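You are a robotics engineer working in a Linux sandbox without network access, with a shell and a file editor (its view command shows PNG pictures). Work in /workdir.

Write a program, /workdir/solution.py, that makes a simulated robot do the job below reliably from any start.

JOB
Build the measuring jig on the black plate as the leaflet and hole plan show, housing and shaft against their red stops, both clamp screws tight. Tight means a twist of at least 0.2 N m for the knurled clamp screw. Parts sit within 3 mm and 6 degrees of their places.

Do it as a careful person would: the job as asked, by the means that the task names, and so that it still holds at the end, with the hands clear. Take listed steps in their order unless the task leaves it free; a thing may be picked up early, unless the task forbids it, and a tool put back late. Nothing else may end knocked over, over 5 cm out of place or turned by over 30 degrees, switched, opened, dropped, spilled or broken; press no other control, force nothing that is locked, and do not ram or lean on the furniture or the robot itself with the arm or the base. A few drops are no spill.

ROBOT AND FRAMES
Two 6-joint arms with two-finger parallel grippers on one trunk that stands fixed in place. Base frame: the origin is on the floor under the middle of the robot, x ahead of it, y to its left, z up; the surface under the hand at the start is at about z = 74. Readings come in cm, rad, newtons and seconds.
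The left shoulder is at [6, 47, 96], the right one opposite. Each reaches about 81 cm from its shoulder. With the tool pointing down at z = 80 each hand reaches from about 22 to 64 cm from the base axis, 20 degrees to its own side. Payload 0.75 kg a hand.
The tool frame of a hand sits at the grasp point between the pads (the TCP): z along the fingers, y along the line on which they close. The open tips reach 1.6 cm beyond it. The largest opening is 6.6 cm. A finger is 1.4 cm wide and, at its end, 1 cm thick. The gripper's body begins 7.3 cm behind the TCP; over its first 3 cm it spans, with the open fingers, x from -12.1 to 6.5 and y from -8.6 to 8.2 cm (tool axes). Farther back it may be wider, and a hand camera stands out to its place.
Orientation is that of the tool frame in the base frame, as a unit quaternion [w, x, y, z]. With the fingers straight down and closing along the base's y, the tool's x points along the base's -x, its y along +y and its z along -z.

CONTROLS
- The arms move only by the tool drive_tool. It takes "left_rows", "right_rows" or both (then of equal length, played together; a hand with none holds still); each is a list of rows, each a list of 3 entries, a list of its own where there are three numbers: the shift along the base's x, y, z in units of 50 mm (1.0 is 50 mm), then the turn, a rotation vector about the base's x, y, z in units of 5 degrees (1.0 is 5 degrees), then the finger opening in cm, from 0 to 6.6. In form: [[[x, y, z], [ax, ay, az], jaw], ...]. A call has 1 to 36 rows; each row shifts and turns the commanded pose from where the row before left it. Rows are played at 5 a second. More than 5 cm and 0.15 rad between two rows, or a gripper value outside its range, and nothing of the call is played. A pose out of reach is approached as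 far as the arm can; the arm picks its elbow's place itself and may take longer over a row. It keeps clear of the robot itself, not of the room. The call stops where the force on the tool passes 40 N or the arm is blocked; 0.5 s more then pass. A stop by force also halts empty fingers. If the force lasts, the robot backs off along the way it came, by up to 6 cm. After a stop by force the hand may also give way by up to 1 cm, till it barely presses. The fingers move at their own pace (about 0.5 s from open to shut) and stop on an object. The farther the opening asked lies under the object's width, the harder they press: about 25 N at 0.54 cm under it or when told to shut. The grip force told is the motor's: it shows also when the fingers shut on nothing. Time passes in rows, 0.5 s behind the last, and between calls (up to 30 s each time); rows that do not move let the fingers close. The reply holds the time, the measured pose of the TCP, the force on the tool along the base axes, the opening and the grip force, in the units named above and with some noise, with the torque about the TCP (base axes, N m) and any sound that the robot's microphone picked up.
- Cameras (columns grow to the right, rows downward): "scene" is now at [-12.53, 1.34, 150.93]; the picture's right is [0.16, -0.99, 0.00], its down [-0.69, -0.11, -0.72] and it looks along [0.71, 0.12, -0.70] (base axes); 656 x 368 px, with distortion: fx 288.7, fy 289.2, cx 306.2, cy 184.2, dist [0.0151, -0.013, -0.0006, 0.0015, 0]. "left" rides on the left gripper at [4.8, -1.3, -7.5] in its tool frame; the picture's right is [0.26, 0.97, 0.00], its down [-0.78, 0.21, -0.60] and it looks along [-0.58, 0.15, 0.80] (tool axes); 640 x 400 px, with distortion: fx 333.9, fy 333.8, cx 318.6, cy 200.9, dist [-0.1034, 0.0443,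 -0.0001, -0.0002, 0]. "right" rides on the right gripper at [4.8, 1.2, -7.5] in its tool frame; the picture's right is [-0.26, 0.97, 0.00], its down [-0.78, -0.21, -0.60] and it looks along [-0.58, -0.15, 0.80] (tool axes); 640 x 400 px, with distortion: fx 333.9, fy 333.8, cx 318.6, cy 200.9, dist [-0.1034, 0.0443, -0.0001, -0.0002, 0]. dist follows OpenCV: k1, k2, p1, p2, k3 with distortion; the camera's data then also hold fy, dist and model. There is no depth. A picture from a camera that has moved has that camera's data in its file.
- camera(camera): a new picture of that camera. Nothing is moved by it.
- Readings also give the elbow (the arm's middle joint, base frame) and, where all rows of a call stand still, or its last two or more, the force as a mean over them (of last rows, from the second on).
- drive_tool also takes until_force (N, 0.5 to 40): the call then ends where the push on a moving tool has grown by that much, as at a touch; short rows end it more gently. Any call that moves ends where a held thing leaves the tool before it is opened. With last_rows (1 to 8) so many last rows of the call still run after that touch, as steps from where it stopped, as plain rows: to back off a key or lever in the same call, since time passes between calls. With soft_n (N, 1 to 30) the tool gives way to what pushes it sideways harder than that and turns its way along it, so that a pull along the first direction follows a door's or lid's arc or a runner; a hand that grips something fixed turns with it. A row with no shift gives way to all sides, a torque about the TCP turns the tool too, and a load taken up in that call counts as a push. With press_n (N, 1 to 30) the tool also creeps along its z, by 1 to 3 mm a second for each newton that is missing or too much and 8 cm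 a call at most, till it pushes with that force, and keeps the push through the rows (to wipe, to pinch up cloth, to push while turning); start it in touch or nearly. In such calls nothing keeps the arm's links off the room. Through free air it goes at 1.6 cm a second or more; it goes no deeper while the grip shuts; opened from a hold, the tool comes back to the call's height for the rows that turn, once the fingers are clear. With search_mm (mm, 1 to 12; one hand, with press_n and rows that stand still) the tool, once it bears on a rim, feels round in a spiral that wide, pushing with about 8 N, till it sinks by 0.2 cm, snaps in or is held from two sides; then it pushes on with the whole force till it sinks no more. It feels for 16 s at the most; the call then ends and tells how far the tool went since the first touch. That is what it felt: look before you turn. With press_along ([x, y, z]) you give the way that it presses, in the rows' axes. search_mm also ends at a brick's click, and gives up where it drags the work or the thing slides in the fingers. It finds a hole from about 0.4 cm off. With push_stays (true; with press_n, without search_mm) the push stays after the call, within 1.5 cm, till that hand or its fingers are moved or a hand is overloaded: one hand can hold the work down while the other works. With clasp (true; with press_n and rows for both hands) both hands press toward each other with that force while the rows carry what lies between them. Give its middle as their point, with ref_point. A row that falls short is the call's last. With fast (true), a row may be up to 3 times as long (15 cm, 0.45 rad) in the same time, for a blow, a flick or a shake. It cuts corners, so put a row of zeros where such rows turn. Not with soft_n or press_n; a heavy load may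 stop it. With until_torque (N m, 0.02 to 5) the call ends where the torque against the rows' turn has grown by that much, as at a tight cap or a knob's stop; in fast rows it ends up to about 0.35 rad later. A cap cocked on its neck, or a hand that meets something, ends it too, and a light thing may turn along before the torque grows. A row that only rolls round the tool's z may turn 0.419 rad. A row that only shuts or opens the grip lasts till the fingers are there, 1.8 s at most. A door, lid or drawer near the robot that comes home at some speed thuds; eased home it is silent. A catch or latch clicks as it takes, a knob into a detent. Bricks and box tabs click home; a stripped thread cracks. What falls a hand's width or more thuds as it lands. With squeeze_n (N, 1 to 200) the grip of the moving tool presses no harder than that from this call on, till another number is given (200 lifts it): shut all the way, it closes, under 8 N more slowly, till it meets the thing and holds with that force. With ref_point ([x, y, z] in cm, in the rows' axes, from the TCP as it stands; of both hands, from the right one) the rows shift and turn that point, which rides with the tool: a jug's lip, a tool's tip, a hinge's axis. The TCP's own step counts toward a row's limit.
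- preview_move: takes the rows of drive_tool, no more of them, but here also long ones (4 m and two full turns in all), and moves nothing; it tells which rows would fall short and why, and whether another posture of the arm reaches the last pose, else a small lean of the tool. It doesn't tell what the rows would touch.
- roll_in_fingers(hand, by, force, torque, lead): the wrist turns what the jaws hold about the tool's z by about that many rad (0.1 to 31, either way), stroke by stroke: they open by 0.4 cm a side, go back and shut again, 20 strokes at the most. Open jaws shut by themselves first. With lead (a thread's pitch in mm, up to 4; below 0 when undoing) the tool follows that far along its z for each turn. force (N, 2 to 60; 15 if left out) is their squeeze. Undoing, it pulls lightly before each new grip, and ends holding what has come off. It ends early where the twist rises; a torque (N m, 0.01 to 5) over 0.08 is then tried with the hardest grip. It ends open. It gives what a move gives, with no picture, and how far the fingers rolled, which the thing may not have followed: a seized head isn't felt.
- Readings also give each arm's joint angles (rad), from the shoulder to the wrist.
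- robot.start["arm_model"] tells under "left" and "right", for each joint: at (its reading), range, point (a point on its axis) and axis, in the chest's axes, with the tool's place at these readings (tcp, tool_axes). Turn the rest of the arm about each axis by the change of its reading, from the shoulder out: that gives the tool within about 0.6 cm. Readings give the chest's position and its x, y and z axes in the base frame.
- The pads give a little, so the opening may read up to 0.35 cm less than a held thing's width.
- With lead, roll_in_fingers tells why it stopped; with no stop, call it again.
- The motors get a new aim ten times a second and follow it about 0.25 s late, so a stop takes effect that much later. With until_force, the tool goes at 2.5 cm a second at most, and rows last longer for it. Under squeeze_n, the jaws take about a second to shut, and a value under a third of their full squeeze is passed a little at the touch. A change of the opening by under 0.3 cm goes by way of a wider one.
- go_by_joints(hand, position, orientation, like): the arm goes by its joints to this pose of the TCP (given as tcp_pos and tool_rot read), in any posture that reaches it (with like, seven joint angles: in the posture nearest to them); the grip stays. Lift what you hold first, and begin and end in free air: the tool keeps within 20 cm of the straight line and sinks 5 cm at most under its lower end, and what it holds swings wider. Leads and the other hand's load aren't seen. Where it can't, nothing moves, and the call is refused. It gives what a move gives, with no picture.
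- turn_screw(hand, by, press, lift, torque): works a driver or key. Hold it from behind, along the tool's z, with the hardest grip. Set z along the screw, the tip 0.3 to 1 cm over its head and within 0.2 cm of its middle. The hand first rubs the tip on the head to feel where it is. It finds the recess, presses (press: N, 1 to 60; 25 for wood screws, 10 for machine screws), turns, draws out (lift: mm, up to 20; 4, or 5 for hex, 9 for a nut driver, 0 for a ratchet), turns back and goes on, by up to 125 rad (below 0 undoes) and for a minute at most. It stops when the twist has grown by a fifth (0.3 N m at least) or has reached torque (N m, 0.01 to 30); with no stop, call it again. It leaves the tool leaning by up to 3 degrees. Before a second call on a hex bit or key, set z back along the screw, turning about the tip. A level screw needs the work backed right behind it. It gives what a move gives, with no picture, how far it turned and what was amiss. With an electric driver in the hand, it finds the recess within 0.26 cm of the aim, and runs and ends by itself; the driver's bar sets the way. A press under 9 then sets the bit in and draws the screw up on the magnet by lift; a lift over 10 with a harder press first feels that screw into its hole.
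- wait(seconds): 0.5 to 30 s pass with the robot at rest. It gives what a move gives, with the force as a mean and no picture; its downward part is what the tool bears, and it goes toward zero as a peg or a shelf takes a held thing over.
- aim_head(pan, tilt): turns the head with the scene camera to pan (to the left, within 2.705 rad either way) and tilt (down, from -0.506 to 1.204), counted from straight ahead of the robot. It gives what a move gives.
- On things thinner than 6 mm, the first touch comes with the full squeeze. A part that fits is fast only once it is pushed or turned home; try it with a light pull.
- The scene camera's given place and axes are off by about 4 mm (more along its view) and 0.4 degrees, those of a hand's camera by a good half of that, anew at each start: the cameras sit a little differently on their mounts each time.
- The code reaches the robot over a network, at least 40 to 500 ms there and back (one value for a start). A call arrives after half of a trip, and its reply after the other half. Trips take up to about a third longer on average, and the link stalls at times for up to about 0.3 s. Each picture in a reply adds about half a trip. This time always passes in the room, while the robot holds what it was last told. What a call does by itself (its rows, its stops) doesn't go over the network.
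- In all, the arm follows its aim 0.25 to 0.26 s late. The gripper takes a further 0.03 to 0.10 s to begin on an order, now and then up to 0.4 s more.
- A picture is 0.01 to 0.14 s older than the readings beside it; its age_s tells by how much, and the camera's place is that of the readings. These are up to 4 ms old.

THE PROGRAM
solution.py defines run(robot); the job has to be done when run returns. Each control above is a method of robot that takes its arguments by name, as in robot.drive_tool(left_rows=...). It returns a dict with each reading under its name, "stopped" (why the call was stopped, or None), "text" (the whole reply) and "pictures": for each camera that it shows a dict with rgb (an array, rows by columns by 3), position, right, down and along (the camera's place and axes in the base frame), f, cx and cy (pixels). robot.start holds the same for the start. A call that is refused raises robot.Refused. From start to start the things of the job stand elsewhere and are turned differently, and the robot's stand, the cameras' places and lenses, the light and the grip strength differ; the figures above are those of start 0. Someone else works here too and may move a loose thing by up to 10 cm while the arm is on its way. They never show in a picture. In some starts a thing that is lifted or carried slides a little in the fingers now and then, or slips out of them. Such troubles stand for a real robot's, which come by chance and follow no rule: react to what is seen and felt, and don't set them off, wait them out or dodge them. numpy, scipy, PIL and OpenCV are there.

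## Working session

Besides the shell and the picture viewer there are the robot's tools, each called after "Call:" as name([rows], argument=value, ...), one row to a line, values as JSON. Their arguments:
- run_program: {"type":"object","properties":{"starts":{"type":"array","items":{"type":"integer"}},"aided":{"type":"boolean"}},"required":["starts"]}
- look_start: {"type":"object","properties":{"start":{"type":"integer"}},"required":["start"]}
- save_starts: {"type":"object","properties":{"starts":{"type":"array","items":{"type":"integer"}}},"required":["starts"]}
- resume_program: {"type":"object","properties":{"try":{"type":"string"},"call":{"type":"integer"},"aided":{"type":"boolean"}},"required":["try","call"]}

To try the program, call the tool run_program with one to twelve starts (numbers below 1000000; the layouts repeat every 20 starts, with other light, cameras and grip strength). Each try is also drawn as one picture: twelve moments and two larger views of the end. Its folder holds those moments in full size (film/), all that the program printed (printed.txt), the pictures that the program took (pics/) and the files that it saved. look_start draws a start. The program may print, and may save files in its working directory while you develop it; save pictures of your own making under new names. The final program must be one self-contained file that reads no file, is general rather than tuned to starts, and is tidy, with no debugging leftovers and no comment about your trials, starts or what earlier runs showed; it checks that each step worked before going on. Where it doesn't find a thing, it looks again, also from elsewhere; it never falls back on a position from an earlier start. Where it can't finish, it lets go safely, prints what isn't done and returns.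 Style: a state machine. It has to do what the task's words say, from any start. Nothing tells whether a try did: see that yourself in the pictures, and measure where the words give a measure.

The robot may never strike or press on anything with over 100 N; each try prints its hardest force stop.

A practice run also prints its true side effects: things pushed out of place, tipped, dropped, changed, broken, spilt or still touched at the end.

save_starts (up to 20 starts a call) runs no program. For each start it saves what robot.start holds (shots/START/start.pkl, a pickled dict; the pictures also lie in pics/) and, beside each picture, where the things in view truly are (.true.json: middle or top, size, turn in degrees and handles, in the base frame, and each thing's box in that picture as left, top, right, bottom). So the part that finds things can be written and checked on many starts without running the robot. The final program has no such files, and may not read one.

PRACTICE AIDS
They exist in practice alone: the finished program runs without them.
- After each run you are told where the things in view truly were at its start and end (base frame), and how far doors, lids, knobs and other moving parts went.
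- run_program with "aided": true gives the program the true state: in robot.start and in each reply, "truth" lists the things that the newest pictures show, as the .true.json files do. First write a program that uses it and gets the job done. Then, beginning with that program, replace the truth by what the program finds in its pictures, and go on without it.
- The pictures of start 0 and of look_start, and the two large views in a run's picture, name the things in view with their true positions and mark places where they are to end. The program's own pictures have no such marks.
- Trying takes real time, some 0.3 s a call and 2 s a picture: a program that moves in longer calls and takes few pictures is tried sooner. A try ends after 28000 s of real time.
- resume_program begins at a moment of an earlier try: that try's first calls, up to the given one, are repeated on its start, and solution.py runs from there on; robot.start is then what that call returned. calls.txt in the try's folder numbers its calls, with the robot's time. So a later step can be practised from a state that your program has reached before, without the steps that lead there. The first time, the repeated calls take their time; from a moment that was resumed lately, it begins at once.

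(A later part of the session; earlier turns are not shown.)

Call:
run_program(starts=[2,10,12,21,26,27,33,35,23,29,36,38], aided=true)

```text
start 2: the program ran to its end; ended at 2945 s after 1903 calls; force stops 0; side effects: none; picture: runs/018_start2/film.png
truly, at the start (base frame, cm): blue rest post middle [57.8, 41.9, 75.6], turned -165.0 degrees; blue rest post middle [53.9, 34.2, 75.3], turned -13.0 degrees; blue rest post middle [39.5, 4.8, 75.6], turned -10.0 degrees; red stop pin middle [47.6, 25.0, 77.7], turned -90.0 degrees; red stop pin middle [53.2, 19.6, 77.7], turned -82.0 degrees; red stop pin middle [58.8, 30.4, 77.7], turned -74.0 degrees; red stop pin middle [64.4, 25.0, 77.7], turned -66.0 degrees; green heel post middle [63.2, 37.2, 76.5], turned -120.0 degrees; green heel post middle [43.3, 9.7, 76.5], turned -175.0 degrees; steel vee block middle [42.4, 25.7, 76.1], turned -40.0 degrees; steel vee block middle [66.9, 13.3, 74.7], turned 17.0 degrees; white reference ball middle [49.8, 40.5, 77.3], turned -137.0 degrees; aluminium bearing housing middle [45.6, -29.1, 75.4], turned 22.0 degrees; brass shaft middle [51.0, -51.0, 75.2], turned -97.0 degrees; yellow clamp strap middle [72.4, -47.0, 74.5], turned 103.0 degrees; yellow clamp strap middle [41.5, -16.8, 74.5], turned -41.0 degrees
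truly, at the end (base frame, cm): blue rest post middle [56.0, -2.0, 76.4], turned -58.0 degrees; red stop pin middle [62.0, -17.0, 77.6], turned 66.0 degrees; red stop pin middle [62.1, 1.0, 77.6], turned 168.0 degrees; red stop pin middle [56.0, 4.1, 77.6], turned -134.0 degrees; red stop pin middle [62.1, -5.0, 77.6], turned -101.0 degrees; green heel post middle [50.0, -2.0, 77.3], turned -124.0 degrees; green heel post middle [59.0, -11.0, 77.3], turned -169.0 degrees; steel vee block middle [59.0, -17.0, 76.9], turned 90.0 degrees; steel vee block middle [53.0, -17.0, 76.9], turned 90.0 degrees; white reference ball middle [50.0, 7.0, 78.1], turned 32.0 degrees; aluminium bearing housing middle [58.2, -1.9, 79.4], turned -90.0 degrees; brass shaft middle [56.4, -17.0, 79.0], turned 90.0 degrees; yellow clamp strap middle [53.0, -2.0, 79.7], turned 179.0 degrees; yellow clamp strap middle [59.0, -8.0, 79.7], turned -89.0 degrees; knurled clamp screw middle [59.0, -8.0, 78.8], turned -70.0 degrees; knurled clamp screw middle [53.0, -2.0, 78.8], turned -16.0 degrees
Setback: the shaft is not well seated at the vees
Setback: the fingers have no proper hold of the clamp screw
Setback: the fingers have no proper hold of the clamp screw
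Setback: the fingers have no proper hold of the clamp screw
Setback: the right arm was stopped: stopped in row 3 (right hand): the held thing left the tool; the commanded pose is now the measured one
The jig is built.

start 10: the program ran to its end; ended at 3306 s after 1840 calls; force stops 1, the hardest at 46 N; side effects: none; picture: runs/018_start10/film.png
truly, at the start (base frame, cm): blue rest post middle [39.3, 2.9, 75.6], turned 46.0 degrees; blue rest post middle [43.2, 3.5, 75.6], turned 103.0 degrees; blue rest post middle [38.4, 16.9, 75.6], turned -147.0 degrees; red stop pin middle [47.6, 30.0, 77.7], turned -90.0 degrees; red stop pin middle [53.2, 24.6, 77.7], turned -82.0 degrees; red stop pin middle [58.8, 35.4, 77.7], turned -74.0 degrees; red stop pin middle [64.4, 30.0, 77.7], turned -66.0 degrees; green heel post middle [46.6, -6.3, 76.5], turned -159.0 degrees; green heel post middle [41.8, 12.2, 76.5], turned -101.0 degrees; steel vee block middle [68.7, 12.4, 76.1], turned -98.0 degrees; steel vee block middle [68.2, 28.5, 76.1], turned 33.0 degrees; white reference ball middle [52.4, 20.0, 74.9], turned -89.0 degrees; aluminium bearing housing middle [45.5, -29.9, 75.4], turned 43.0 degrees; brass shaft middle [63.1, -50.5, 75.2], turned -74.0 degrees; yellow clamp strap middle [42.3, -12.5, 74.5], turned 88.0 degrees; yellow clamp strap middle [43.8, -43.7, 74.5], turned 40.0 degrees
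truly, at the end (base frame, cm): blue rest post middle [59.0, 6.0, 76.4], turned 85.0 degrees; red stop pin middle [62.0, 6.0, 77.6], turned 126.0 degrees; red stop pin middle [62.0, 0.0, 77.6], turned 160.0 degrees; red stop pin middle [56.0, 9.0, 77.6], turned 176.0 degrees; red stop pin middle [62.1, -12.0, 77.6], turned -63.0 degrees; green heel post middle [59.0, -6.0, 77.3], turned -79.0 degrees; green heel post middle [50.0, 3.0, 77.3], turned 152.0 degrees; steel vee block middle [53.0, -12.0, 76.9], turned -90.0 degrees; steel vee block middle [59.0, -12.0, 76.9], turned -90.0 degrees; white reference ball middle [50.0, 12.0, 78.1], turned 63.0 degrees; aluminium bearing housing middle [58.0, 3.0, 79.4], turned -91.0 degrees; brass shaft middle [56.5, -12.0, 79.0], turned -90.0 degrees; yellow clamp strap middle [53.0, 3.1, 79.7], turned -178.0 degrees; yellow clamp strap middle [58.9, -3.0, 79.7], turned -89.0 degrees; knurled clamp screw middle [59.0, -3.0, 78.8], turned -42.0 degrees; knurled clamp screw middle [53.0, 3.0, 78.8], turned -122.0 degrees
Setback: the rest post is not where it was
Setback: the left arm was stopped: stopped in row 1 (left hand): the force on the tool passed its limit at 46 N (the readings are from after the stop); the commanded pose is now the measured one
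Not done: the housing at the rests is out of place

start 12: the program ran to its end; ended at 2890 s after 1628 calls; force stops 0; side effects: none; picture: runs/018_start12/film.png
truly, at the start (base frame, cm): blue rest post middle [55.7, 24.8, 75.6], turned 150.0 degrees; blue rest post middle [66.8, 15.0, 75.6], turned 59.0 degrees; blue rest post middle [57.6, 10.8, 74.9], turned 94.0 degrees; red stop pin middle [37.6, 35.0, 77.7], turned -90.0 degrees; red stop pin middle [43.2, 29.6, 77.7], turned -82.0 degrees; red stop pin middle [48.8, 40.4, 77.7], turned -74.0 degrees; red stop pin middle [54.4, 35.0, 77.7], turned -66.0 degrees; green heel post middle [32.0, 0.8, 76.5], turned 88.0 degrees; green heel post middle [35.1, 22.1, 76.5], turned 42.0 degrees; steel vee block middle [42.9, 24.0, 74.9], turned 14.0 degrees; steel vee block middle [59.8, 6.5, 76.1], turned 15.0 degrees; white reference ball middle [60.0, 24.7, 77.3], turned 122.0 degrees; aluminium bearing housing middle [33.5, -31.1, 75.4], turned 115.0 degrees; brass shaft middle [45.5, -42.4, 75.2], turned -68.0 degrees; yellow clamp strap middle [58.4, -34.6, 74.5], turned 7.0 degrees; yellow clamp strap middle [64.4, -21.1, 74.5], turned -112.0 degrees
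truly, at the end (base frame, cm): blue rest post middle [46.0, 8.0, 76.4], turned -170.0 degrees; blue rest post middle [49.0, 5.0, 76.4], turned -70.0 degrees; red stop pin middle [52.1, 11.0, 77.6], turned 118.0 degrees; red stop pin middle [52.0, -7.0, 77.6], turned 40.0 degrees; red stop pin middle [46.0, 14.0, 77.6], turned 91.0 degrees; green heel post middle [49.0, -1.0, 77.3], turned 123.0 degrees; green heel post middle [40.0, 8.0, 77.3], turned 11.0 degrees; steel vee block middle [43.0, -7.0, 76.9], turned -90.0 degrees; steel vee block middle [49.0, -7.0, 76.9], turned 90.0 degrees; white reference ball middle [40.0, 17.0, 78.1], turned -171.0 degrees; aluminium bearing housing middle [48.2, 8.0, 79.4], turned -90.0 degrees; brass shaft middle [46.5, -7.0, 79.0], turned 90.0 degrees; yellow clamp strap middle [43.0, 8.0, 79.7], turned 180.0 degrees; yellow clamp strap middle [48.9, 2.0, 79.7], turned -89.0 degrees; knurled clamp screw middle [43.0, 8.0, 78.8], turned -101.0 degrees; knurled clamp screw middle [49.0, 2.0, 78.8], turned 55.0 degrees
Setback: the rest post is not where it was
Setback: the fingers have no proper hold of the strap
Setback: the fingers have no proper hold of the strap
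Setback: the clamp screw is not well seated at D4
The jig is built.

start 21: the program ran to its end; ended at 2342 s after 1509 calls; force stops 2, the hardest at 40 N; side effects: none; picture: runs/018_start21/film.png
truly, at the start (base frame, cm): blue rest post middle [60.6, 19.9, 75.6], turned 148.0 degrees; blue rest post middle [59.6, 26.8, 75.6], turned -171.0 degrees; blue rest post middle [31.5, 16.8, 75.6], turned -78.0 degrees; red stop pin middle [37.6, 35.0, 77.7], turned -90.0 degrees; red stop pin middle [43.2, 29.6, 77.7], turned -82.0 degrees; red stop pin middle [48.8, 40.4, 77.7], turned -74.0 degrees; red stop pin middle [54.4, 35.0, 77.7], turned -66.0 degrees; green heel post middle [28.6, 23.7, 76.5], turned -26.0 degrees; green heel post middle [34.8, 49.9, 76.5], turned 123.0 degrees; steel vee block middle [32.1, 13.0, 76.1], turned 17.0 degrees; steel vee block middle [58.4, 2.5, 75.4], turned -145.0 degrees; white reference ball middle [31.8, 39.7, 77.3], turned -37.0 degrees; aluminium bearing housing middle [33.8, -19.3, 75.4], turned -73.0 degrees; brass shaft middle [38.0, -34.5, 75.2], turned 119.0 degrees; yellow clamp strap middle [32.6, 5.9, 74.5], turned 140.0 degrees; yellow clamp strap middle [59.2, 7.9, 74.5], turned -117.0 degrees
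truly, at the end (base frame, cm): blue rest post middle [46.0, 8.0, 76.4], turned 128.0 degrees; red stop pin middle [52.1, 11.0, 77.6], turned 116.0 degrees; red stop pin middle [52.1, 5.0, 77.6], turned 115.0 degrees; red stop pin middle [52.1, -7.0, 77.6], turned 51.0 degrees; red stop pin middle [46.0, 14.1, 77.6], turned -93.0 degrees; green heel post middle [40.0, 8.0, 77.3], turned -152.0 degrees; green heel post middle [49.0, -1.0, 77.3], turned -172.0 degrees; steel vee block middle [49.0, -7.0, 76.9], turned -90.0 degrees; steel vee block middle [43.0, -7.0, 76.9], turned -90.0 degrees; white reference ball middle [40.0, 17.0, 78.1], turned -134.0 degrees; aluminium bearing housing middle [48.2, 8.1, 79.4], turned -90.0 degrees; brass shaft middle [46.4, -7.0, 79.0], turned -90.0 degrees; yellow clamp strap middle [49.0, 2.0, 79.7], turned -90.0 degrees; yellow clamp strap middle [43.0, 8.1, 79.7], turned -179.0 degrees; knurled clamp screw middle [43.0, 8.0, 78.8], turned -97.0 degrees; knurled clamp screw middle [49.0, 2.0, 78.8], turned -7.0 degrees
Setback: the left arm was stopped: stopped in row 5 (left hand): the force on the tool passed its limit at 40 N (the readings are from after the stop); the commanded pose is now the measured one
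Setback: the left arm was stopped: stopped in row 5 (left hand): the force on the tool passed its limit at 40 N (the readings are from after the stop); the commanded pose is now the measured one
Setback: the stroke round the screw was cut short
Setback: the left arm was stopped: stopped in row 2 (left hand): the held thing left the tool; the commanded pose is now the measured one
The jig is built.

start 26: the program ran to its end; ended at 3433 s after 1736 calls; force stops 0; side effects: none; picture: runs/018_start26/film.png
truly, at the start (base frame, cm): blue rest post middle [36.7, 11.0, 75.6], turned 32.0 degrees; blue rest post middle [39.2, 18.8, 75.6], turned -16.0 degrees; blue rest post middle [39.7, 41.5, 75.6], turned -60.0 degrees; red stop pin middle [42.6, 30.0, 77.7], turned -90.0 degrees; red stop pin middle [48.2, 24.6, 77.7], turned -82.0 degrees; red stop pin middle [53.8, 35.4, 77.7], turned -74.0 degrees; red stop pin middle [59.4, 30.0, 77.7], turned -66.0 degrees; green heel post middle [67.0, 33.5, 76.5], turned 44.0 degrees; green heel post middle [57.0, 12.0, 77.3], turned -119.0 degrees; steel vee block middle [35.0, 19.5, 76.1], turned -167.0 degrees; steel vee block middle [57.0, 43.0, 76.1], turned 126.0 degrees; white reference ball middle [54.4, 19.3, 74.9], turned 112.0 degrees; aluminium bearing housing middle [38.4, -26.3, 75.4], turned 143.0 degrees; brass shaft middle [50.3, -36.2, 75.5], turned -9.0 degrees; yellow clamp strap middle [57.9, -48.7, 74.5], turned 71.0 degrees; yellow clamp strap middle [64.8, -7.0, 74.5], turned 138.0 degrees
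truly, at the end (base frame, cm): blue rest post middle [51.0, 3.0, 76.4], turned -99.0 degrees; red stop pin middle [57.0, 6.0, 77.6], turned 104.0 degrees; red stop pin middle [57.0, -12.0, 77.6], turned 88.0 degrees; red stop pin middle [57.0, 0.0, 77.6], turned 157.0 degrees; red stop pin middle [51.0, 9.1, 77.6], turned -81.0 degrees; green heel post middle [54.0, -6.0, 77.3], turned -33.0 degrees; green heel post middle [45.0, 3.0, 77.3], turned -57.0 degrees; steel vee block middle [54.0, -12.0, 76.9], turned -90.0 degrees; steel vee block middle [48.0, -12.0, 76.9], turned 90.0 degrees; white reference ball middle [45.0, 12.0, 78.1], turned -123.0 degrees; aluminium bearing housing middle [53.1, 3.1, 79.4], turned -91.0 degrees; brass shaft middle [51.4, -12.0, 79.0], turned 90.0 degrees; yellow clamp strap middle [53.9, -3.0, 79.7], turned -90.0 degrees; yellow clamp strap middle [48.0, 3.0, 79.7], turned -179.0 degrees; knurled clamp screw middle [48.0, 3.0, 78.8], turned 28.0 degrees; knurled clamp screw middle [54.0, -3.0, 78.8], turned -55.0 degrees
Setback: the housing is not well seated at the rests
Setback: the screw does not tighten
Setback: the clamp screw is not where it was
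time limit

start 27: the program ran to its end; ended at 2424 s after 1397 calls; force stops 0; side effects: none; picture: runs/018_start27/film.png
truly, at the start (base frame, cm): blue rest post middle [53.6, 25.6, 74.9], turned 175.0 degrees; blue rest post middle [61.2, 12.2, 75.6], turned 6.0 degrees; blue rest post middle [29.1, 33.7, 75.6], turned 55.0 degrees; red stop pin middle [37.6, 35.0, 77.7], turned -90.0 degrees; red stop pin middle [43.2, 29.6, 77.7], turned -82.0 degrees; red stop pin middle [48.8, 40.4, 77.7], turned -74.0 degrees; red stop pin middle [54.4, 35.0, 77.7], turned -66.0 degrees; green heel post middle [29.5, 40.2, 76.5], turned -117.0 degrees; green heel post middle [29.2, 23.1, 76.5], turned -158.0 degrees; steel vee block middle [64.6, 20.7, 76.1], turned -63.0 degrees; steel vee block middle [59.9, 38.9, 74.7], turned -83.0 degrees; white reference ball middle [60.7, 2.1, 77.3], turned -71.0 degrees; aluminium bearing housing middle [33.9, -30.2, 75.4], turned -80.0 degrees; brass shaft middle [42.2, -45.1, 75.2], turned 172.0 degrees; yellow clamp strap middle [34.2, -15.2, 74.5], turned 46.0 degrees; yellow clamp strap middle [63.5, -7.0, 74.5], turned 56.0 degrees
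truly, at the end (base frame, cm): blue rest post middle [49.0, 11.0, 76.4], turned -91.0 degrees; red stop pin middle [52.0, 11.0, 77.6], turned 118.0 degrees; red stop pin middle [52.0, 5.0, 77.6], turned 113.0 degrees; red stop pin middle [52.0, -7.0, 77.6], turned 125.0 degrees; red stop pin middle [46.0, 14.0, 77.6], turned -91.0 degrees; green heel post middle [40.0, 8.0, 77.3], turned 164.0 degrees; green heel post middle [49.0, -1.0, 77.3], turned -33.0 degrees; steel vee block middle [49.0, -7.0, 76.9], turned -90.0 degrees; steel vee block middle [43.0, -7.0, 76.9], turned -90.0 degrees; white reference ball middle [40.0, 17.0, 78.1], turned -171.0 degrees; aluminium bearing housing middle [48.1, 8.0, 79.4], turned -91.0 degrees; brass shaft middle [46.4, -7.0, 79.0], turned -90.0 degrees; yellow clamp strap middle [48.9, 2.0, 79.7], turned -90.0 degrees; yellow clamp strap middle [43.0, 8.0, 79.7], turned 180.0 degrees; knurled clamp screw middle [43.0, 8.0, 78.8], turned -24.0 degrees; knurled clamp screw middle [49.0, 2.0, 78.8], turned -24.0 degrees
Setback: not found: clamp screw
Setback: the clamp screw is not where it was
The jig is built.

start 33: the program ran to its end; ended at 2887 s after 1557 calls; force stops 1, the hardest at 40 N; side effects: none; picture: runs/018_start33/film.png
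truly, at the start (base frame, cm): blue rest post middle [53.7, 27.7, 75.6], turned -43.0 degrees; blue rest post middle [59.3, 15.5, 75.6], turned -93.0 degrees; blue rest post middle [27.0, 44.6, 75.6], turned -140.0 degrees; red stop pin middle [32.6, 40.0, 77.7], turned -90.0 degrees; red stop pin middle [38.2, 34.6, 77.7], turned -82.0 degrees; red stop pin middle [43.8, 45.4, 77.7], turned -74.0 degrees; red stop pin middle [49.4, 40.0, 77.7], turned -66.0 degrees; green heel post middle [28.4, 16.2, 76.5], turned 45.0 degrees; green heel post middle [61.8, 33.9, 76.5], turned 6.0 degrees; steel vee block middle [24.1, 30.5, 76.1], turned -47.0 degrees; steel vee block middle [29.4, 24.4, 76.1], turned -141.0 degrees; white reference ball middle [29.6, 32.0, 77.3], turned -48.0 degrees; aluminium bearing housing middle [36.6, -16.2, 75.4], turned -159.0 degrees; brass shaft middle [52.3, -27.5, 75.2], turned -164.0 degrees; yellow clamp strap middle [40.3, -37.8, 74.5], turned 121.0 degrees; yellow clamp strap middle [59.2, -7.3, 74.5], turned 101.0 degrees
truly, at the end (base frame, cm): blue rest post middle [41.0, 13.0, 76.4], turned 178.0 degrees; red stop pin middle [47.0, -2.0, 77.6], turned 54.0 degrees; red stop pin middle [47.1, 16.0, 77.6], turned 103.0 degrees; red stop pin middle [47.2, 10.0, 77.6], turned 35.0 degrees; red stop pin middle [41.0, 19.0, 77.6], turned -74.0 degrees; green heel post middle [44.0, 4.0, 77.3], turned -33.0 degrees; green heel post middle [35.0, 13.0, 77.3], turned 169.0 degrees; steel vee block middle [44.0, -2.0, 76.9], turned 90.0 degrees; steel vee block middle [38.0, -2.0, 76.9], turned -90.0 degrees; white reference ball middle [35.0, 22.0, 78.1], turned -172.0 degrees; aluminium bearing housing middle [43.2, 12.9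, 79.4], turned -89.0 degrees; brass shaft middle [41.4, -2.0, 79.0], turned -90.0 degrees; yellow clamp strap middle [44.0, 7.0, 79.7], turned -89.0 degrees; yellow clamp strap middle [38.0, 13.1, 79.7], turned -179.0 degrees; knurled clamp screw middle [38.0, 13.0, 78.8], turned 155.0 degrees; knurled clamp screw middle [44.0, 7.0, 78.8], turned -100.0 degrees
Setback: the left arm was stopped: stopped in row 6 (left hand): the force on the tool passed its limit at 40 N (the readings are from after the stop); the commanded pose is now the measured one
Setback: the left arm was stopped: stopped in row 9 (left hand): the held thing left the tool; the commanded pose is now the measured one
Setback: the strap at B6 has shifted
The strap has to be put right.
Setback: the fingers have no proper hold of the clamp screw
Not done: the housing at the rests is out of place

start 35: the program ran to its end; ended at 2326 s after 1432 calls; force stops 0; side effects: none; picture: runs/018_start35/film.png
truly, at the start (base frame, cm): blue rest post middle [32.9, 24.9, 75.6], turned 112.0 degrees; blue rest post middle [27.7, 14.0, 75.6], turned -23.0 degrees; blue rest post middle [32.0, 2.6, 75.6], turned -1.0 degrees; red stop pin middle [37.6, 35.0, 77.7], turned -90.0 degrees; red stop pin middle [43.2, 29.6, 77.7], turned -82.0 degrees; red stop pin middle [48.8, 40.4, 77.7], turned -74.0 degrees; red stop pin middle [54.4, 35.0, 77.7], turned -66.0 degrees; green heel post middle [28.7, 17.8, 76.5], turned -77.0 degrees; green heel post middle [61.3, 32.9, 76.5], turned -118.0 degrees; steel vee block middle [31.2, 47.0, 76.1], turned -85.0 degrees; steel vee block middle [46.1, 49.3, 76.1], turned 103.0 degrees; white reference ball middle [29.9, 51.6, 77.3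], turned -138.0 degrees; aluminium bearing housing middle [36.3, -20.4, 75.4], turned 32.0 degrees; brass shaft middle [47.4, -39.1, 75.2], turned -13.0 degrees; yellow clamp strap middle [48.4, -25.2, 74.5], turned -7.0 degrees; yellow clamp strap middle [64.0, -34.0, 74.5], turned 5.0 degrees
truly, at the end (base frame, cm): red stop pin middle [52.1, -7.0, 77.6], turned 71.0 degrees; red stop pin middle [52.0, 5.0, 77.6], turned 42.0 degrees; red stop pin middle [46.0, 14.0, 77.6], turned 133.0 degrees; red stop pin middle [52.0, 11.0, 77.6], turned -56.0 degrees; green heel post middle [40.0, 8.0, 77.3], turned 163.0 degrees; green heel post middle [49.0, -1.0, 77.3], turned -78.0 degrees; steel vee block middle [43.0, -7.0, 76.9], turned 91.0 degrees; steel vee block middle [49.0, -7.0, 76.9], turned 90.0 degrees; white reference ball middle [40.0, 17.0, 78.1], turned 87.0 degrees; aluminium bearing housing middle [48.1, 8.0, 79.4], turned -90.0 degrees; brass shaft middle [46.5, -7.0, 79.0], turned 91.0 degrees; yellow clamp strap middle [49.0, 2.0, 79.7], turned -91.0 degrees; yellow clamp strap middle [43.0, 8.1, 79.7], turned 179.0 degrees; knurled clamp screw middle [43.0, 8.0, 78.8], turned -71.0 degrees; knurled clamp screw middle [49.0, 2.0, 78.8], turned -149.0 degrees
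Setback: the rest post is not where it was
Setback: the fingers have no proper hold of the shaft
The jig is built.

start 23: the program ran to its end; ended at 2734 s after 1450 calls; force stops 0; side effects: none; picture: runs/018_start23/film.png
truly, at the start (base frame, cm): blue rest post middle [40.8, 19.2, 74.9], turned -68.0 degrees; blue rest post middle [61.4, 22.9, 75.6], turned 103.0 degrees; blue rest post middle [43.5, 17.7, 75.6], turned 47.0 degrees; red stop pin middle [32.6, 30.0, 77.7], turned -90.0 degrees; red stop pin middle [38.2, 24.6, 77.7], turned -82.0 degrees; red stop pin middle [43.8, 35.4, 77.7], turned -74.0 degrees; red stop pin middle [49.4, 30.0, 77.7], turned -66.0 degrees; green heel post middle [26.7, 10.1, 76.5], turned -14.0 degrees; green heel post middle [56.2, 43.7, 76.5], turned -92.0 degrees; steel vee block middle [53.3, 15.3, 76.1], turned -57.0 degrees; steel vee block middle [56.7, 8.9, 76.1], turned -43.0 degrees; white reference ball middle [24.2, 4.6, 77.3], turned 76.0 degrees; aluminium bearing housing middle [36.5, -25.2, 75.4], turned -87.0 degrees; brass shaft middle [37.2, -42.7, 75.3], turned -164.0 degrees; yellow clamp strap middle [25.0, -17.8, 74.5], turned -77.0 degrees; yellow clamp strap middle [60.7, -3.5, 74.5], turned -62.0 degrees
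truly, at the end (base frame, cm): blue rest post middle [44.0, 6.0, 76.4], turned -83.0 degrees; red stop pin middle [47.0, -12.0, 77.6], turned 96.0 degrees; red stop pin middle [47.1, 6.0, 77.6], turned 112.0 degrees; red stop pin middle [47.1, 0.0, 77.6], turned 142.0 degrees; red stop pin middle [41.0, 9.0, 77.6], turned 124.0 degrees; green heel post middle [44.0, -6.0, 77.3], turned -25.0 degrees; green heel post middle [35.0, 3.0, 77.3], turned 122.0 degrees; steel vee block middle [44.0, -12.0, 76.9], turned 90.0 degrees; steel vee block middle [38.0, -12.0, 76.9], turned -90.0 degrees; white reference ball middle [35.0, 12.0, 78.1], turned 103.0 degrees; aluminium bearing housing middle [43.2, 3.0, 79.4], turned -90.0 degrees; brass shaft middle [41.4, -12.0, 79.0], turned 90.0 degrees; yellow clamp strap middle [44.0, -3.0, 79.7], turned -89.0 degrees; yellow clamp strap middle [38.0, 3.0, 79.7], turned -180.0 degrees; knurled clamp screw middle [38.0, 3.0, 78.8], turned -42.0 degrees; knurled clamp screw middle [44.0, -3.0, 78.8], turned 28.0 degrees
Setback: the reference ball is not where it was
The jig is built.

start 29: the program did not end by itself; ended at 695 s after 460 calls; force stops 0; side effects: none; picture: runs/018_start29/film.png
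truly, at the start (base frame, cm): blue rest post middle [69.3, 47.5, 75.6], turned -122.0 degrees; blue rest post middle [63.6, 43.6, 75.6], turned -128.0 degrees; blue rest post middle [48.1, 49.8, 75.6], turned -89.0 degrees; red stop pin middle [37.6, 35.0, 77.7], turned -90.0 degrees; red stop pin middle [43.2, 29.6, 77.7], turned -82.0 degrees; red stop pin middle [48.8, 40.4, 77.7], turned -74.0 degrees; red stop pin middle [54.4, 35.0, 77.7], turned -66.0 degrees; green heel post middle [61.5, 16.0, 76.5], turned -91.0 degrees; green heel post middle [34.9, 46.1, 76.5], turned -71.0 degrees; steel vee block middle [65.0, 31.1, 76.1], turned -17.0 degrees; steel vee block middle [31.3, 41.8, 76.1], turned -120.0 degrees; white reference ball middle [55.7, 49.1, 77.3], turned 135.0 degrees; aluminium bearing housing middle [39.6, -24.6, 75.4], turned -16.0 degrees; brass shaft middle [47.0, -34.1, 75.6], turned -90.0 degrees; yellow clamp strap middle [37.5, -41.4, 74.5], turned -59.0 degrees; yellow clamp strap middle [65.6, -26.1, 74.5], turned -10.0 degrees
truly, at the end (base frame, cm): blue rest post middle [46.0, 8.0, 76.4], turned -109.0 degrees; blue rest post middle [49.0, 5.0, 76.4], turned -90.0 degrees; blue rest post middle [49.0, 11.0, 76.4], turned 130.0 degrees; red stop pin middle [52.0, -7.0, 77.6], turned 76.0 degrees; red stop pin middle [52.0, 11.0, 77.6], turned 116.0 degrees; red stop pin middle [52.0, 5.0, 77.6], turned 38.0 degrees; red stop pin middle [46.0, 14.0, 77.6], turned -122.0 degrees; green heel post middle [40.0, 8.0, 77.3], turned 153.0 degrees; green heel post middle [49.0, -1.0, 77.3], turned -21.0 degrees; steel vee block middle [65.0, 31.1, 76.1], turned -17.0 degrees; steel vee block middle [31.3, 41.8, 76.1], turned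 -120.0 degrees; aluminium bearing housing middle [39.6, -24.6, 75.4], turned -16.0 degrees; brass shaft middle [47.0, -34.1, 75.6], turned -90.0 degrees; yellow clamp strap middle [37.5, -41.4, 74.5], turned -59.0 degrees; yellow clamp strap middle [65.6, -26.1, 74.5], turned -10.0 degrees; knurled clamp screw middle [63.2, -14.4, 74.9], turned -167.0 degrees
Setback: the rest post is not where it was

start 36: the program ran to its end; ended at 2563 s after 1364 calls; force stops 0; side effects: none; picture: runs/018_start36/film.png
truly, at the start (base frame, cm): blue rest post middle [53.4, 36.9, 75.6], turned 141.0 degrees; blue rest post middle [48.8, 13.0, 75.6], turned 77.0 degrees; blue rest post middle [39.8, 47.2, 75.6], turned -53.0 degrees; red stop pin middle [27.6, 35.0, 77.7], turned -90.0 degrees; red stop pin middle [33.2, 29.6, 77.7], turned -82.0 degrees; red stop pin middle [38.8, 40.4, 77.7], turned -74.0 degrees; red stop pin middle [44.4, 35.0, 77.7], turned -66.0 degrees; green heel post middle [24.8, 12.0, 76.5], turned -98.0 degrees; green heel post middle [23.6, 16.5, 76.5], turned -83.0 degrees; steel vee block middle [52.3, 19.8, 76.1], turned -85.0 degrees; steel vee block middle [21.7, 34.9, 76.1], turned -150.0 degrees; white reference ball middle [23.5, 49.0, 77.3], turned 102.0 degrees; aluminium bearing housing middle [23.7, -27.9, 75.4], turned -54.0 degrees; brass shaft middle [42.9, -43.6, 75.2], turned -56.0 degrees; yellow clamp strap middle [55.1, -12.2, 74.5], turned 131.0 degrees; yellow clamp strap middle [35.7, -18.6, 74.5], turned -131.0 degrees
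truly, at the end (base frame, cm): blue rest post middle [36.0, 8.0, 76.4], turned -122.0 degrees; red stop pin middle [42.0, 5.0, 77.6], turned 31.0 degrees; red stop pin middle [36.0, 14.0, 77.6], turned -103.0 degrees; red stop pin middle [42.0, 11.0, 77.6], turned 12.0 degrees; green heel post middle [39.0, -1.0, 77.3], turned 168.0 degrees; green heel post middle [30.0, 8.0, 77.3], turned -101.0 degrees; steel vee block middle [39.0, -7.0, 76.9], turned -90.0 degrees; steel vee block middle [33.0, -7.0, 76.9], turned -90.0 degrees; white reference ball middle [30.0, 17.0, 78.1], turned -34.0 degrees; aluminium bearing housing middle [38.2, 8.0, 79.4], turned -90.0 degrees; brass shaft middle [36.5, -7.0, 79.0], turned 90.0 degrees; yellow clamp strap middle [33.0, 8.0, 79.7], turned 178.0 degrees; yellow clamp strap middle [38.9, 2.0, 79.7], turned -90.0 degrees; knurled clamp screw middle [39.0, 2.0, 78.8], turned 121.0 degrees; knurled clamp screw middle [33.0, 8.0, 78.8], turned 31.0 degrees; leaflet middle [70.3, 34.0, 87.3], turned -98.0 degrees
Setback: the fingers have no proper hold of the strap
Setback: the strap at B6 has shifted
The strap has to be put right.
The jig is built.

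start 38: the program ran to its end; ended at 2241 s after 1354 calls; force stops 0; side effects: none; picture: runs/018_start38/film.png
truly, at the start (base frame, cm): blue rest post middle [60.4, 29.4, 74.9], turned 92.0 degrees; blue rest post middle [51.6, 25.6, 75.3], turned -125.0 degrees; blue rest post middle [63.0, 18.1, 75.6], turned -120.0 degrees; red stop pin middle [37.6, 35.0, 77.7], turned -90.0 degrees; red stop pin middle [43.2, 29.6, 77.7], turned -82.0 degrees; red stop pin middle [48.8, 40.4, 77.7], turned -74.0 degrees; red stop pin middle [54.4, 35.0, 77.7], turned -66.0 degrees; green heel post middle [62.0, 8.9, 76.5], turned 114.0 degrees; green heel post middle [36.2, 23.0, 76.5], turned 66.0 degrees; steel vee block middle [47.2, 24.8, 75.6], turned 91.0 degrees; steel vee block middle [64.2, 45.4, 76.1], turned -22.0 degrees; white reference ball middle [31.8, 14.3, 77.3], turned -49.0 degrees; aluminium bearing housing middle [32.4, -22.2, 75.4], turned 100.0 degrees; brass shaft middle [52.7, -40.5, 75.2], turned 111.0 degrees; yellow clamp strap middle [31.9, -9.0, 74.5], turned 22.0 degrees; yellow clamp strap middle [44.7, -28.1, 74.5], turned 19.0 degrees
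truly, at the end (base frame, cm): red stop pin middle [52.0, -7.0, 77.6], turned 49.0 degrees; red stop pin middle [46.0, 14.0, 77.6], turned 173.0 degrees; red stop pin middle [52.0, 5.0, 77.6], turned 28.0 degrees; red stop pin middle [52.0, 11.0, 77.6], turned -74.0 degrees; green heel post middle [40.0, 8.0, 77.3], turned 32.0 degrees; green heel post middle [49.0, -1.0, 77.3], turned -176.0 degrees; steel vee block middle [43.0, -7.0, 76.9], turned -90.0 degrees; steel vee block middle [49.0, -7.0, 76.9], turned -90.0 degrees; white reference ball middle [40.0, 17.0, 78.1], turned 33.0 degrees; aluminium bearing housing middle [48.1, 8.0, 79.4], turned -90.0 degrees; brass shaft middle [46.4, -7.0, 79.0], turned -90.0 degrees; yellow clamp strap middle [43.0, 8.0, 79.7], turned 179.0 degrees; yellow clamp strap middle [48.9, 2.0, 79.7], turned -90.0 degrees; knurled clamp screw middle [49.0, 2.0, 78.8], turned -28.0 degrees; knurled clamp screw middle [43.0, 8.0, 78.8], turned -80.0 degrees
Setback: the rest post is not where it was
The jig is built.
```

```bash
cd /workdir; cp -r src src_ctx11; cat src/s70_job.py
```

```text
# ---------------------------------------------------------------------------------------------
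# The job
# ---------------------------------------------------------------------------------------------

MOST_STEPS, MOST_SETBACKS = 160, 10


class Foreman:
    """Decides what is to be moved next."""

    def __init__(self, cell):
        self.cell, self.checked = cell, {}

    def loose(self):
        return [thing for thing in self.cell.things if thing.kind.loose and thing.seat is None]

    def open_seats(self):
        return [seat for seat in JIG if all(thing.seat is not seat for thing in self.cell.things)]

    def slack_screws(self):
        return [thing for thing in self.cell.things if thing.kind is SCREWS and thing.seat and not thing.tight]

    def resting_on(self, thing):
        """The thing and all that would have to come off the jig before it."""
        pile = [thing]
        for other in sorted((other for other in self.cell.things if other.seat), key=lambda other: JIG.index(other.seat)):
            if any(one.seat.bears(other.seat) for one in pile):
                pile.append(other)
        return pile

    def aside(self, thing):
        """A move that takes the thing to where it can wait, or else one that helps toward that."""
        planner = Planner(self.cell, thing)
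        seat = next(seat for seat in self.open_seats() + FULL_JIG if seat.kind is thing.kind)
        return planner.first_move(seat, direct=False) or planner.rescue()

    def early_move(self):
        """Bring out a thing that the jig would stand in the way of by the time that it is needed."""
        for thing in self.loose():
            seats = self.open_seats()
            if self.checked.get(thing) is not thing.pose and thing.mishaps < 4 and any(seat.kind is thing.kind for seat in seats):
                before = seats[:max(k for k, seat in enumerate(seats) if seat.kind is thing.kind)]
                gone = {seat.kind for seat in before} - {thing.kind}
                then = [other for other in self.cell.things if other.seat or other.kind not in gone]
                later = Planner(self.cell, thing, then + [Thing(seat.kind, seat.pose) for seat in before]).grasp_cost(thing.pose)
                hindered = later > 5 and later >= Planner(self.cell, thing, then).grasp_cost(thing.pose) + 1
                move = self.aside(thing) if hindered else None
                if move:
                    return move
                self.checked[thing] = thing.pose

    def next_move(self, seat):
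        """A move toward filling the seat: with a thing for it, or with one that is in the way."""
        things = [thing for thing in self.loose() if thing.kind is seat.kind]
        moves = list(filter(None, (Planner(self.cell, thing).first_move(seat) for thing in things)))
        if moves:
            return min(moves, key=lambda move: move.cost + 3 * move.thing.mishaps)
        for thing in things:
            nearness = {other: min(length(other.middle() - at) for at in (thing.middle(), place(seat.pose)))
                        for other in self.loose() if other is not thing}
            near = sorted((other for other in nearness if nearness[other] < 14), key=nearness.get)[:4]
            for count in range(1, len(near) + 1):
                if Planner(self.cell, thing, [other for other in self.cell.things if other not in near[:count]]).first_move(seat):
                    move = self.aside(near[count - 1])
                    if move:
                        return move
        return next(filter(None, (Planner(self.cell, thing).rescue() for thing in things)), None)


class Job:
    """The state machine. Each state is a method that returns the next one; a setback in any of them
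    leads to `recover`. `subject` is the thing being worked on, `flaws` are those that cannot be mended."""

    def __init__(self, robot):
        self.robot, self.cell = robot, Cell(robot)
        self.foreman, self.worker = Foreman(self.cell), Worker(self.cell)
        self.move, self.subject, self.inspection_due, self.flaws = None, None, False, []
        self.steps, self.in_a_row = 0, 0

    def run(self, state=None):
        state = state or self.prepare
        while state is not None:
            MARK(self, state)
            try:
                state = state()
            except (Setback, self.robot.Refused) as trouble:
                print('Setback:', trouble)
                LOG('SETBACK', trouble)
                self.in_a_row += 1
                state = {self.give_up: self.withdraw, self.withdraw: self.report}.get(state, self.recover)

    def prepare(self):
        self.cell.draw_back()
        self.cell.find_work()
        return self.survey

    def survey(self):
        self.cell.search(ALL_KINDS, rounds=3)
        return self.choose

    def search(self):
        cell, lost = self.cell, self.cell.lost
        cell.views, cell.lost = [], None
        cell.search([lost.kind] if lost else [self.foreman.open_seats()[0].kind], lost and lost.middle())
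        if lost:
            found = [thing for thing in cell.things if thing.kind is lost.kind][-1]
            found.mishaps, found.mendings, found.rescues = lost.mishaps, lost.mendings, lost.rescues
        return self.choose

    def choose(self):
        seats, self.subject, self.steps = self.foreman.open_seats(), None, self.steps + 1
        if self.steps > MOST_STEPS:
            return self.give_up
        if self.cell.lost:
            return self.search
        if self.inspection_due and len(seats) < len(JIG):
            return self.inspect
        for screw in self.foreman.slack_screws():
            if screw.mishaps < 4:
                self.subject = screw
                return self.run_down if screw.pose[Z, 3] > SCREW_NEARLY_DOWN else self.tighten
        if not seats:
            return self.withdraw
        if not any(thing.kind is seats[0].kind for thing in self.foreman.loose()):
            return self.search
        self.move = self.foreman.early_move() or self.foreman.next_move(seats[0])
        if self.move is None:
            self.cell.forget(next(thing for thing in self.foreman.loose() if thing.kind is seats[0].kind))
            raise Setback('no way to bring a %s to %s' % (seats[0].kind.name, seats[0].name))
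        self.subject = self.move.thing
        if isinstance(self.move, Sweep):
            return self.sweep
        return self.shove if self.move.seat.is_near(self.subject.pose) else self.fetch

    def fetch(self):
        self.subject.rescues += self.move.rough
        self.worker.take(self.move)
        self.worker.lift(self.move.arm)
        return self.put

    def put(self):
        self.worker.put(self.move.arm, self.move.seat, self.move.stance)
        if self.subject.seat:
            self.in_a_row = 0
            self.inspection_due = self.subject.kind in (HOUSINGS, STRAPS) and self.foreman.open_seats()[0].kind is not self.subject.kind
        return self.choose

    def shove(self):
        self.worker.shove(self.move)
        self.in_a_row, self.inspection_due = 0, True
        return self.choose

    def sweep(self):
        self.subject.rescues += 1
        self.worker.sweep(self.move)
        return self.choose

    def run_down(self):
        self.worker.run_down(self.subject)
        return self.tighten

    def tighten(self):
        self.worker.tighten(self.subject)
        self.in_a_row, self.inspection_due = 0, True
        return self.choose

    def inspect(self):
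        self.inspection_due = False
        wrong, views = self.worker.inspect()
        self.flaws = [thing for thing in wrong
                      if any(other.tight or other.mendings >= MOST_MENDINGS for other in self.foreman.resting_on(thing))]
        mendable = [thing for thing in wrong if thing not in self.flaws]
        for thing in sum(([one] if one.seat.is_near(one.pose) else self.foreman.resting_on(one) for one in mendable), []):
            thing.seat = None
        for thing in mendable:
            thing.mendings += thing.kind not in (SHAFTS, HOUSINGS)
            print('The %s has to be put right.' % thing.kind.name)
            self.worker.locate(thing, views)
        return self.choose

    def recover(self):
        if self.subject:
            self.subject.mishaps += 1
            self.subject, self.inspection_due = None, True
        if self.in_a_row >= MOST_SETBACKS:
            return self.give_up
        for arm in self.cell.arms:
            if arm.held:
                self.worker.holds(arm)
            if arm.held and not arm.load:
                self.worker.open(arm)
            if arm.held:
                self.worker.let_go(arm)
        return self.choose if self.cell.mat is not None else self.prepare

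    def give_up(self):
        for arm in self.cell.arms:
            if arm.held:
                self.worker.drop(arm)
        return self.withdraw

    def withdraw(self):
        if self.cell.working:
            self.cell.park(self.cell.working)
        return self.report

    def report(self):
        undone = ['%s at %s' % (seat.kind.name, seat.name) for seat in self.foreman.open_seats()]
        undone += ['the screw at %s is not tight' % screw.seat.name for screw in self.foreman.slack_screws()]
        undone += ['the %s at %s is out of place' % (thing.kind.name, thing.seat.name) for thing in self.flaws if thing.seat]
        print('Not done: ' + '; '.join(undone) if undone else 'The jig is built.')


def run(robot):
    Job(robot).run()
```

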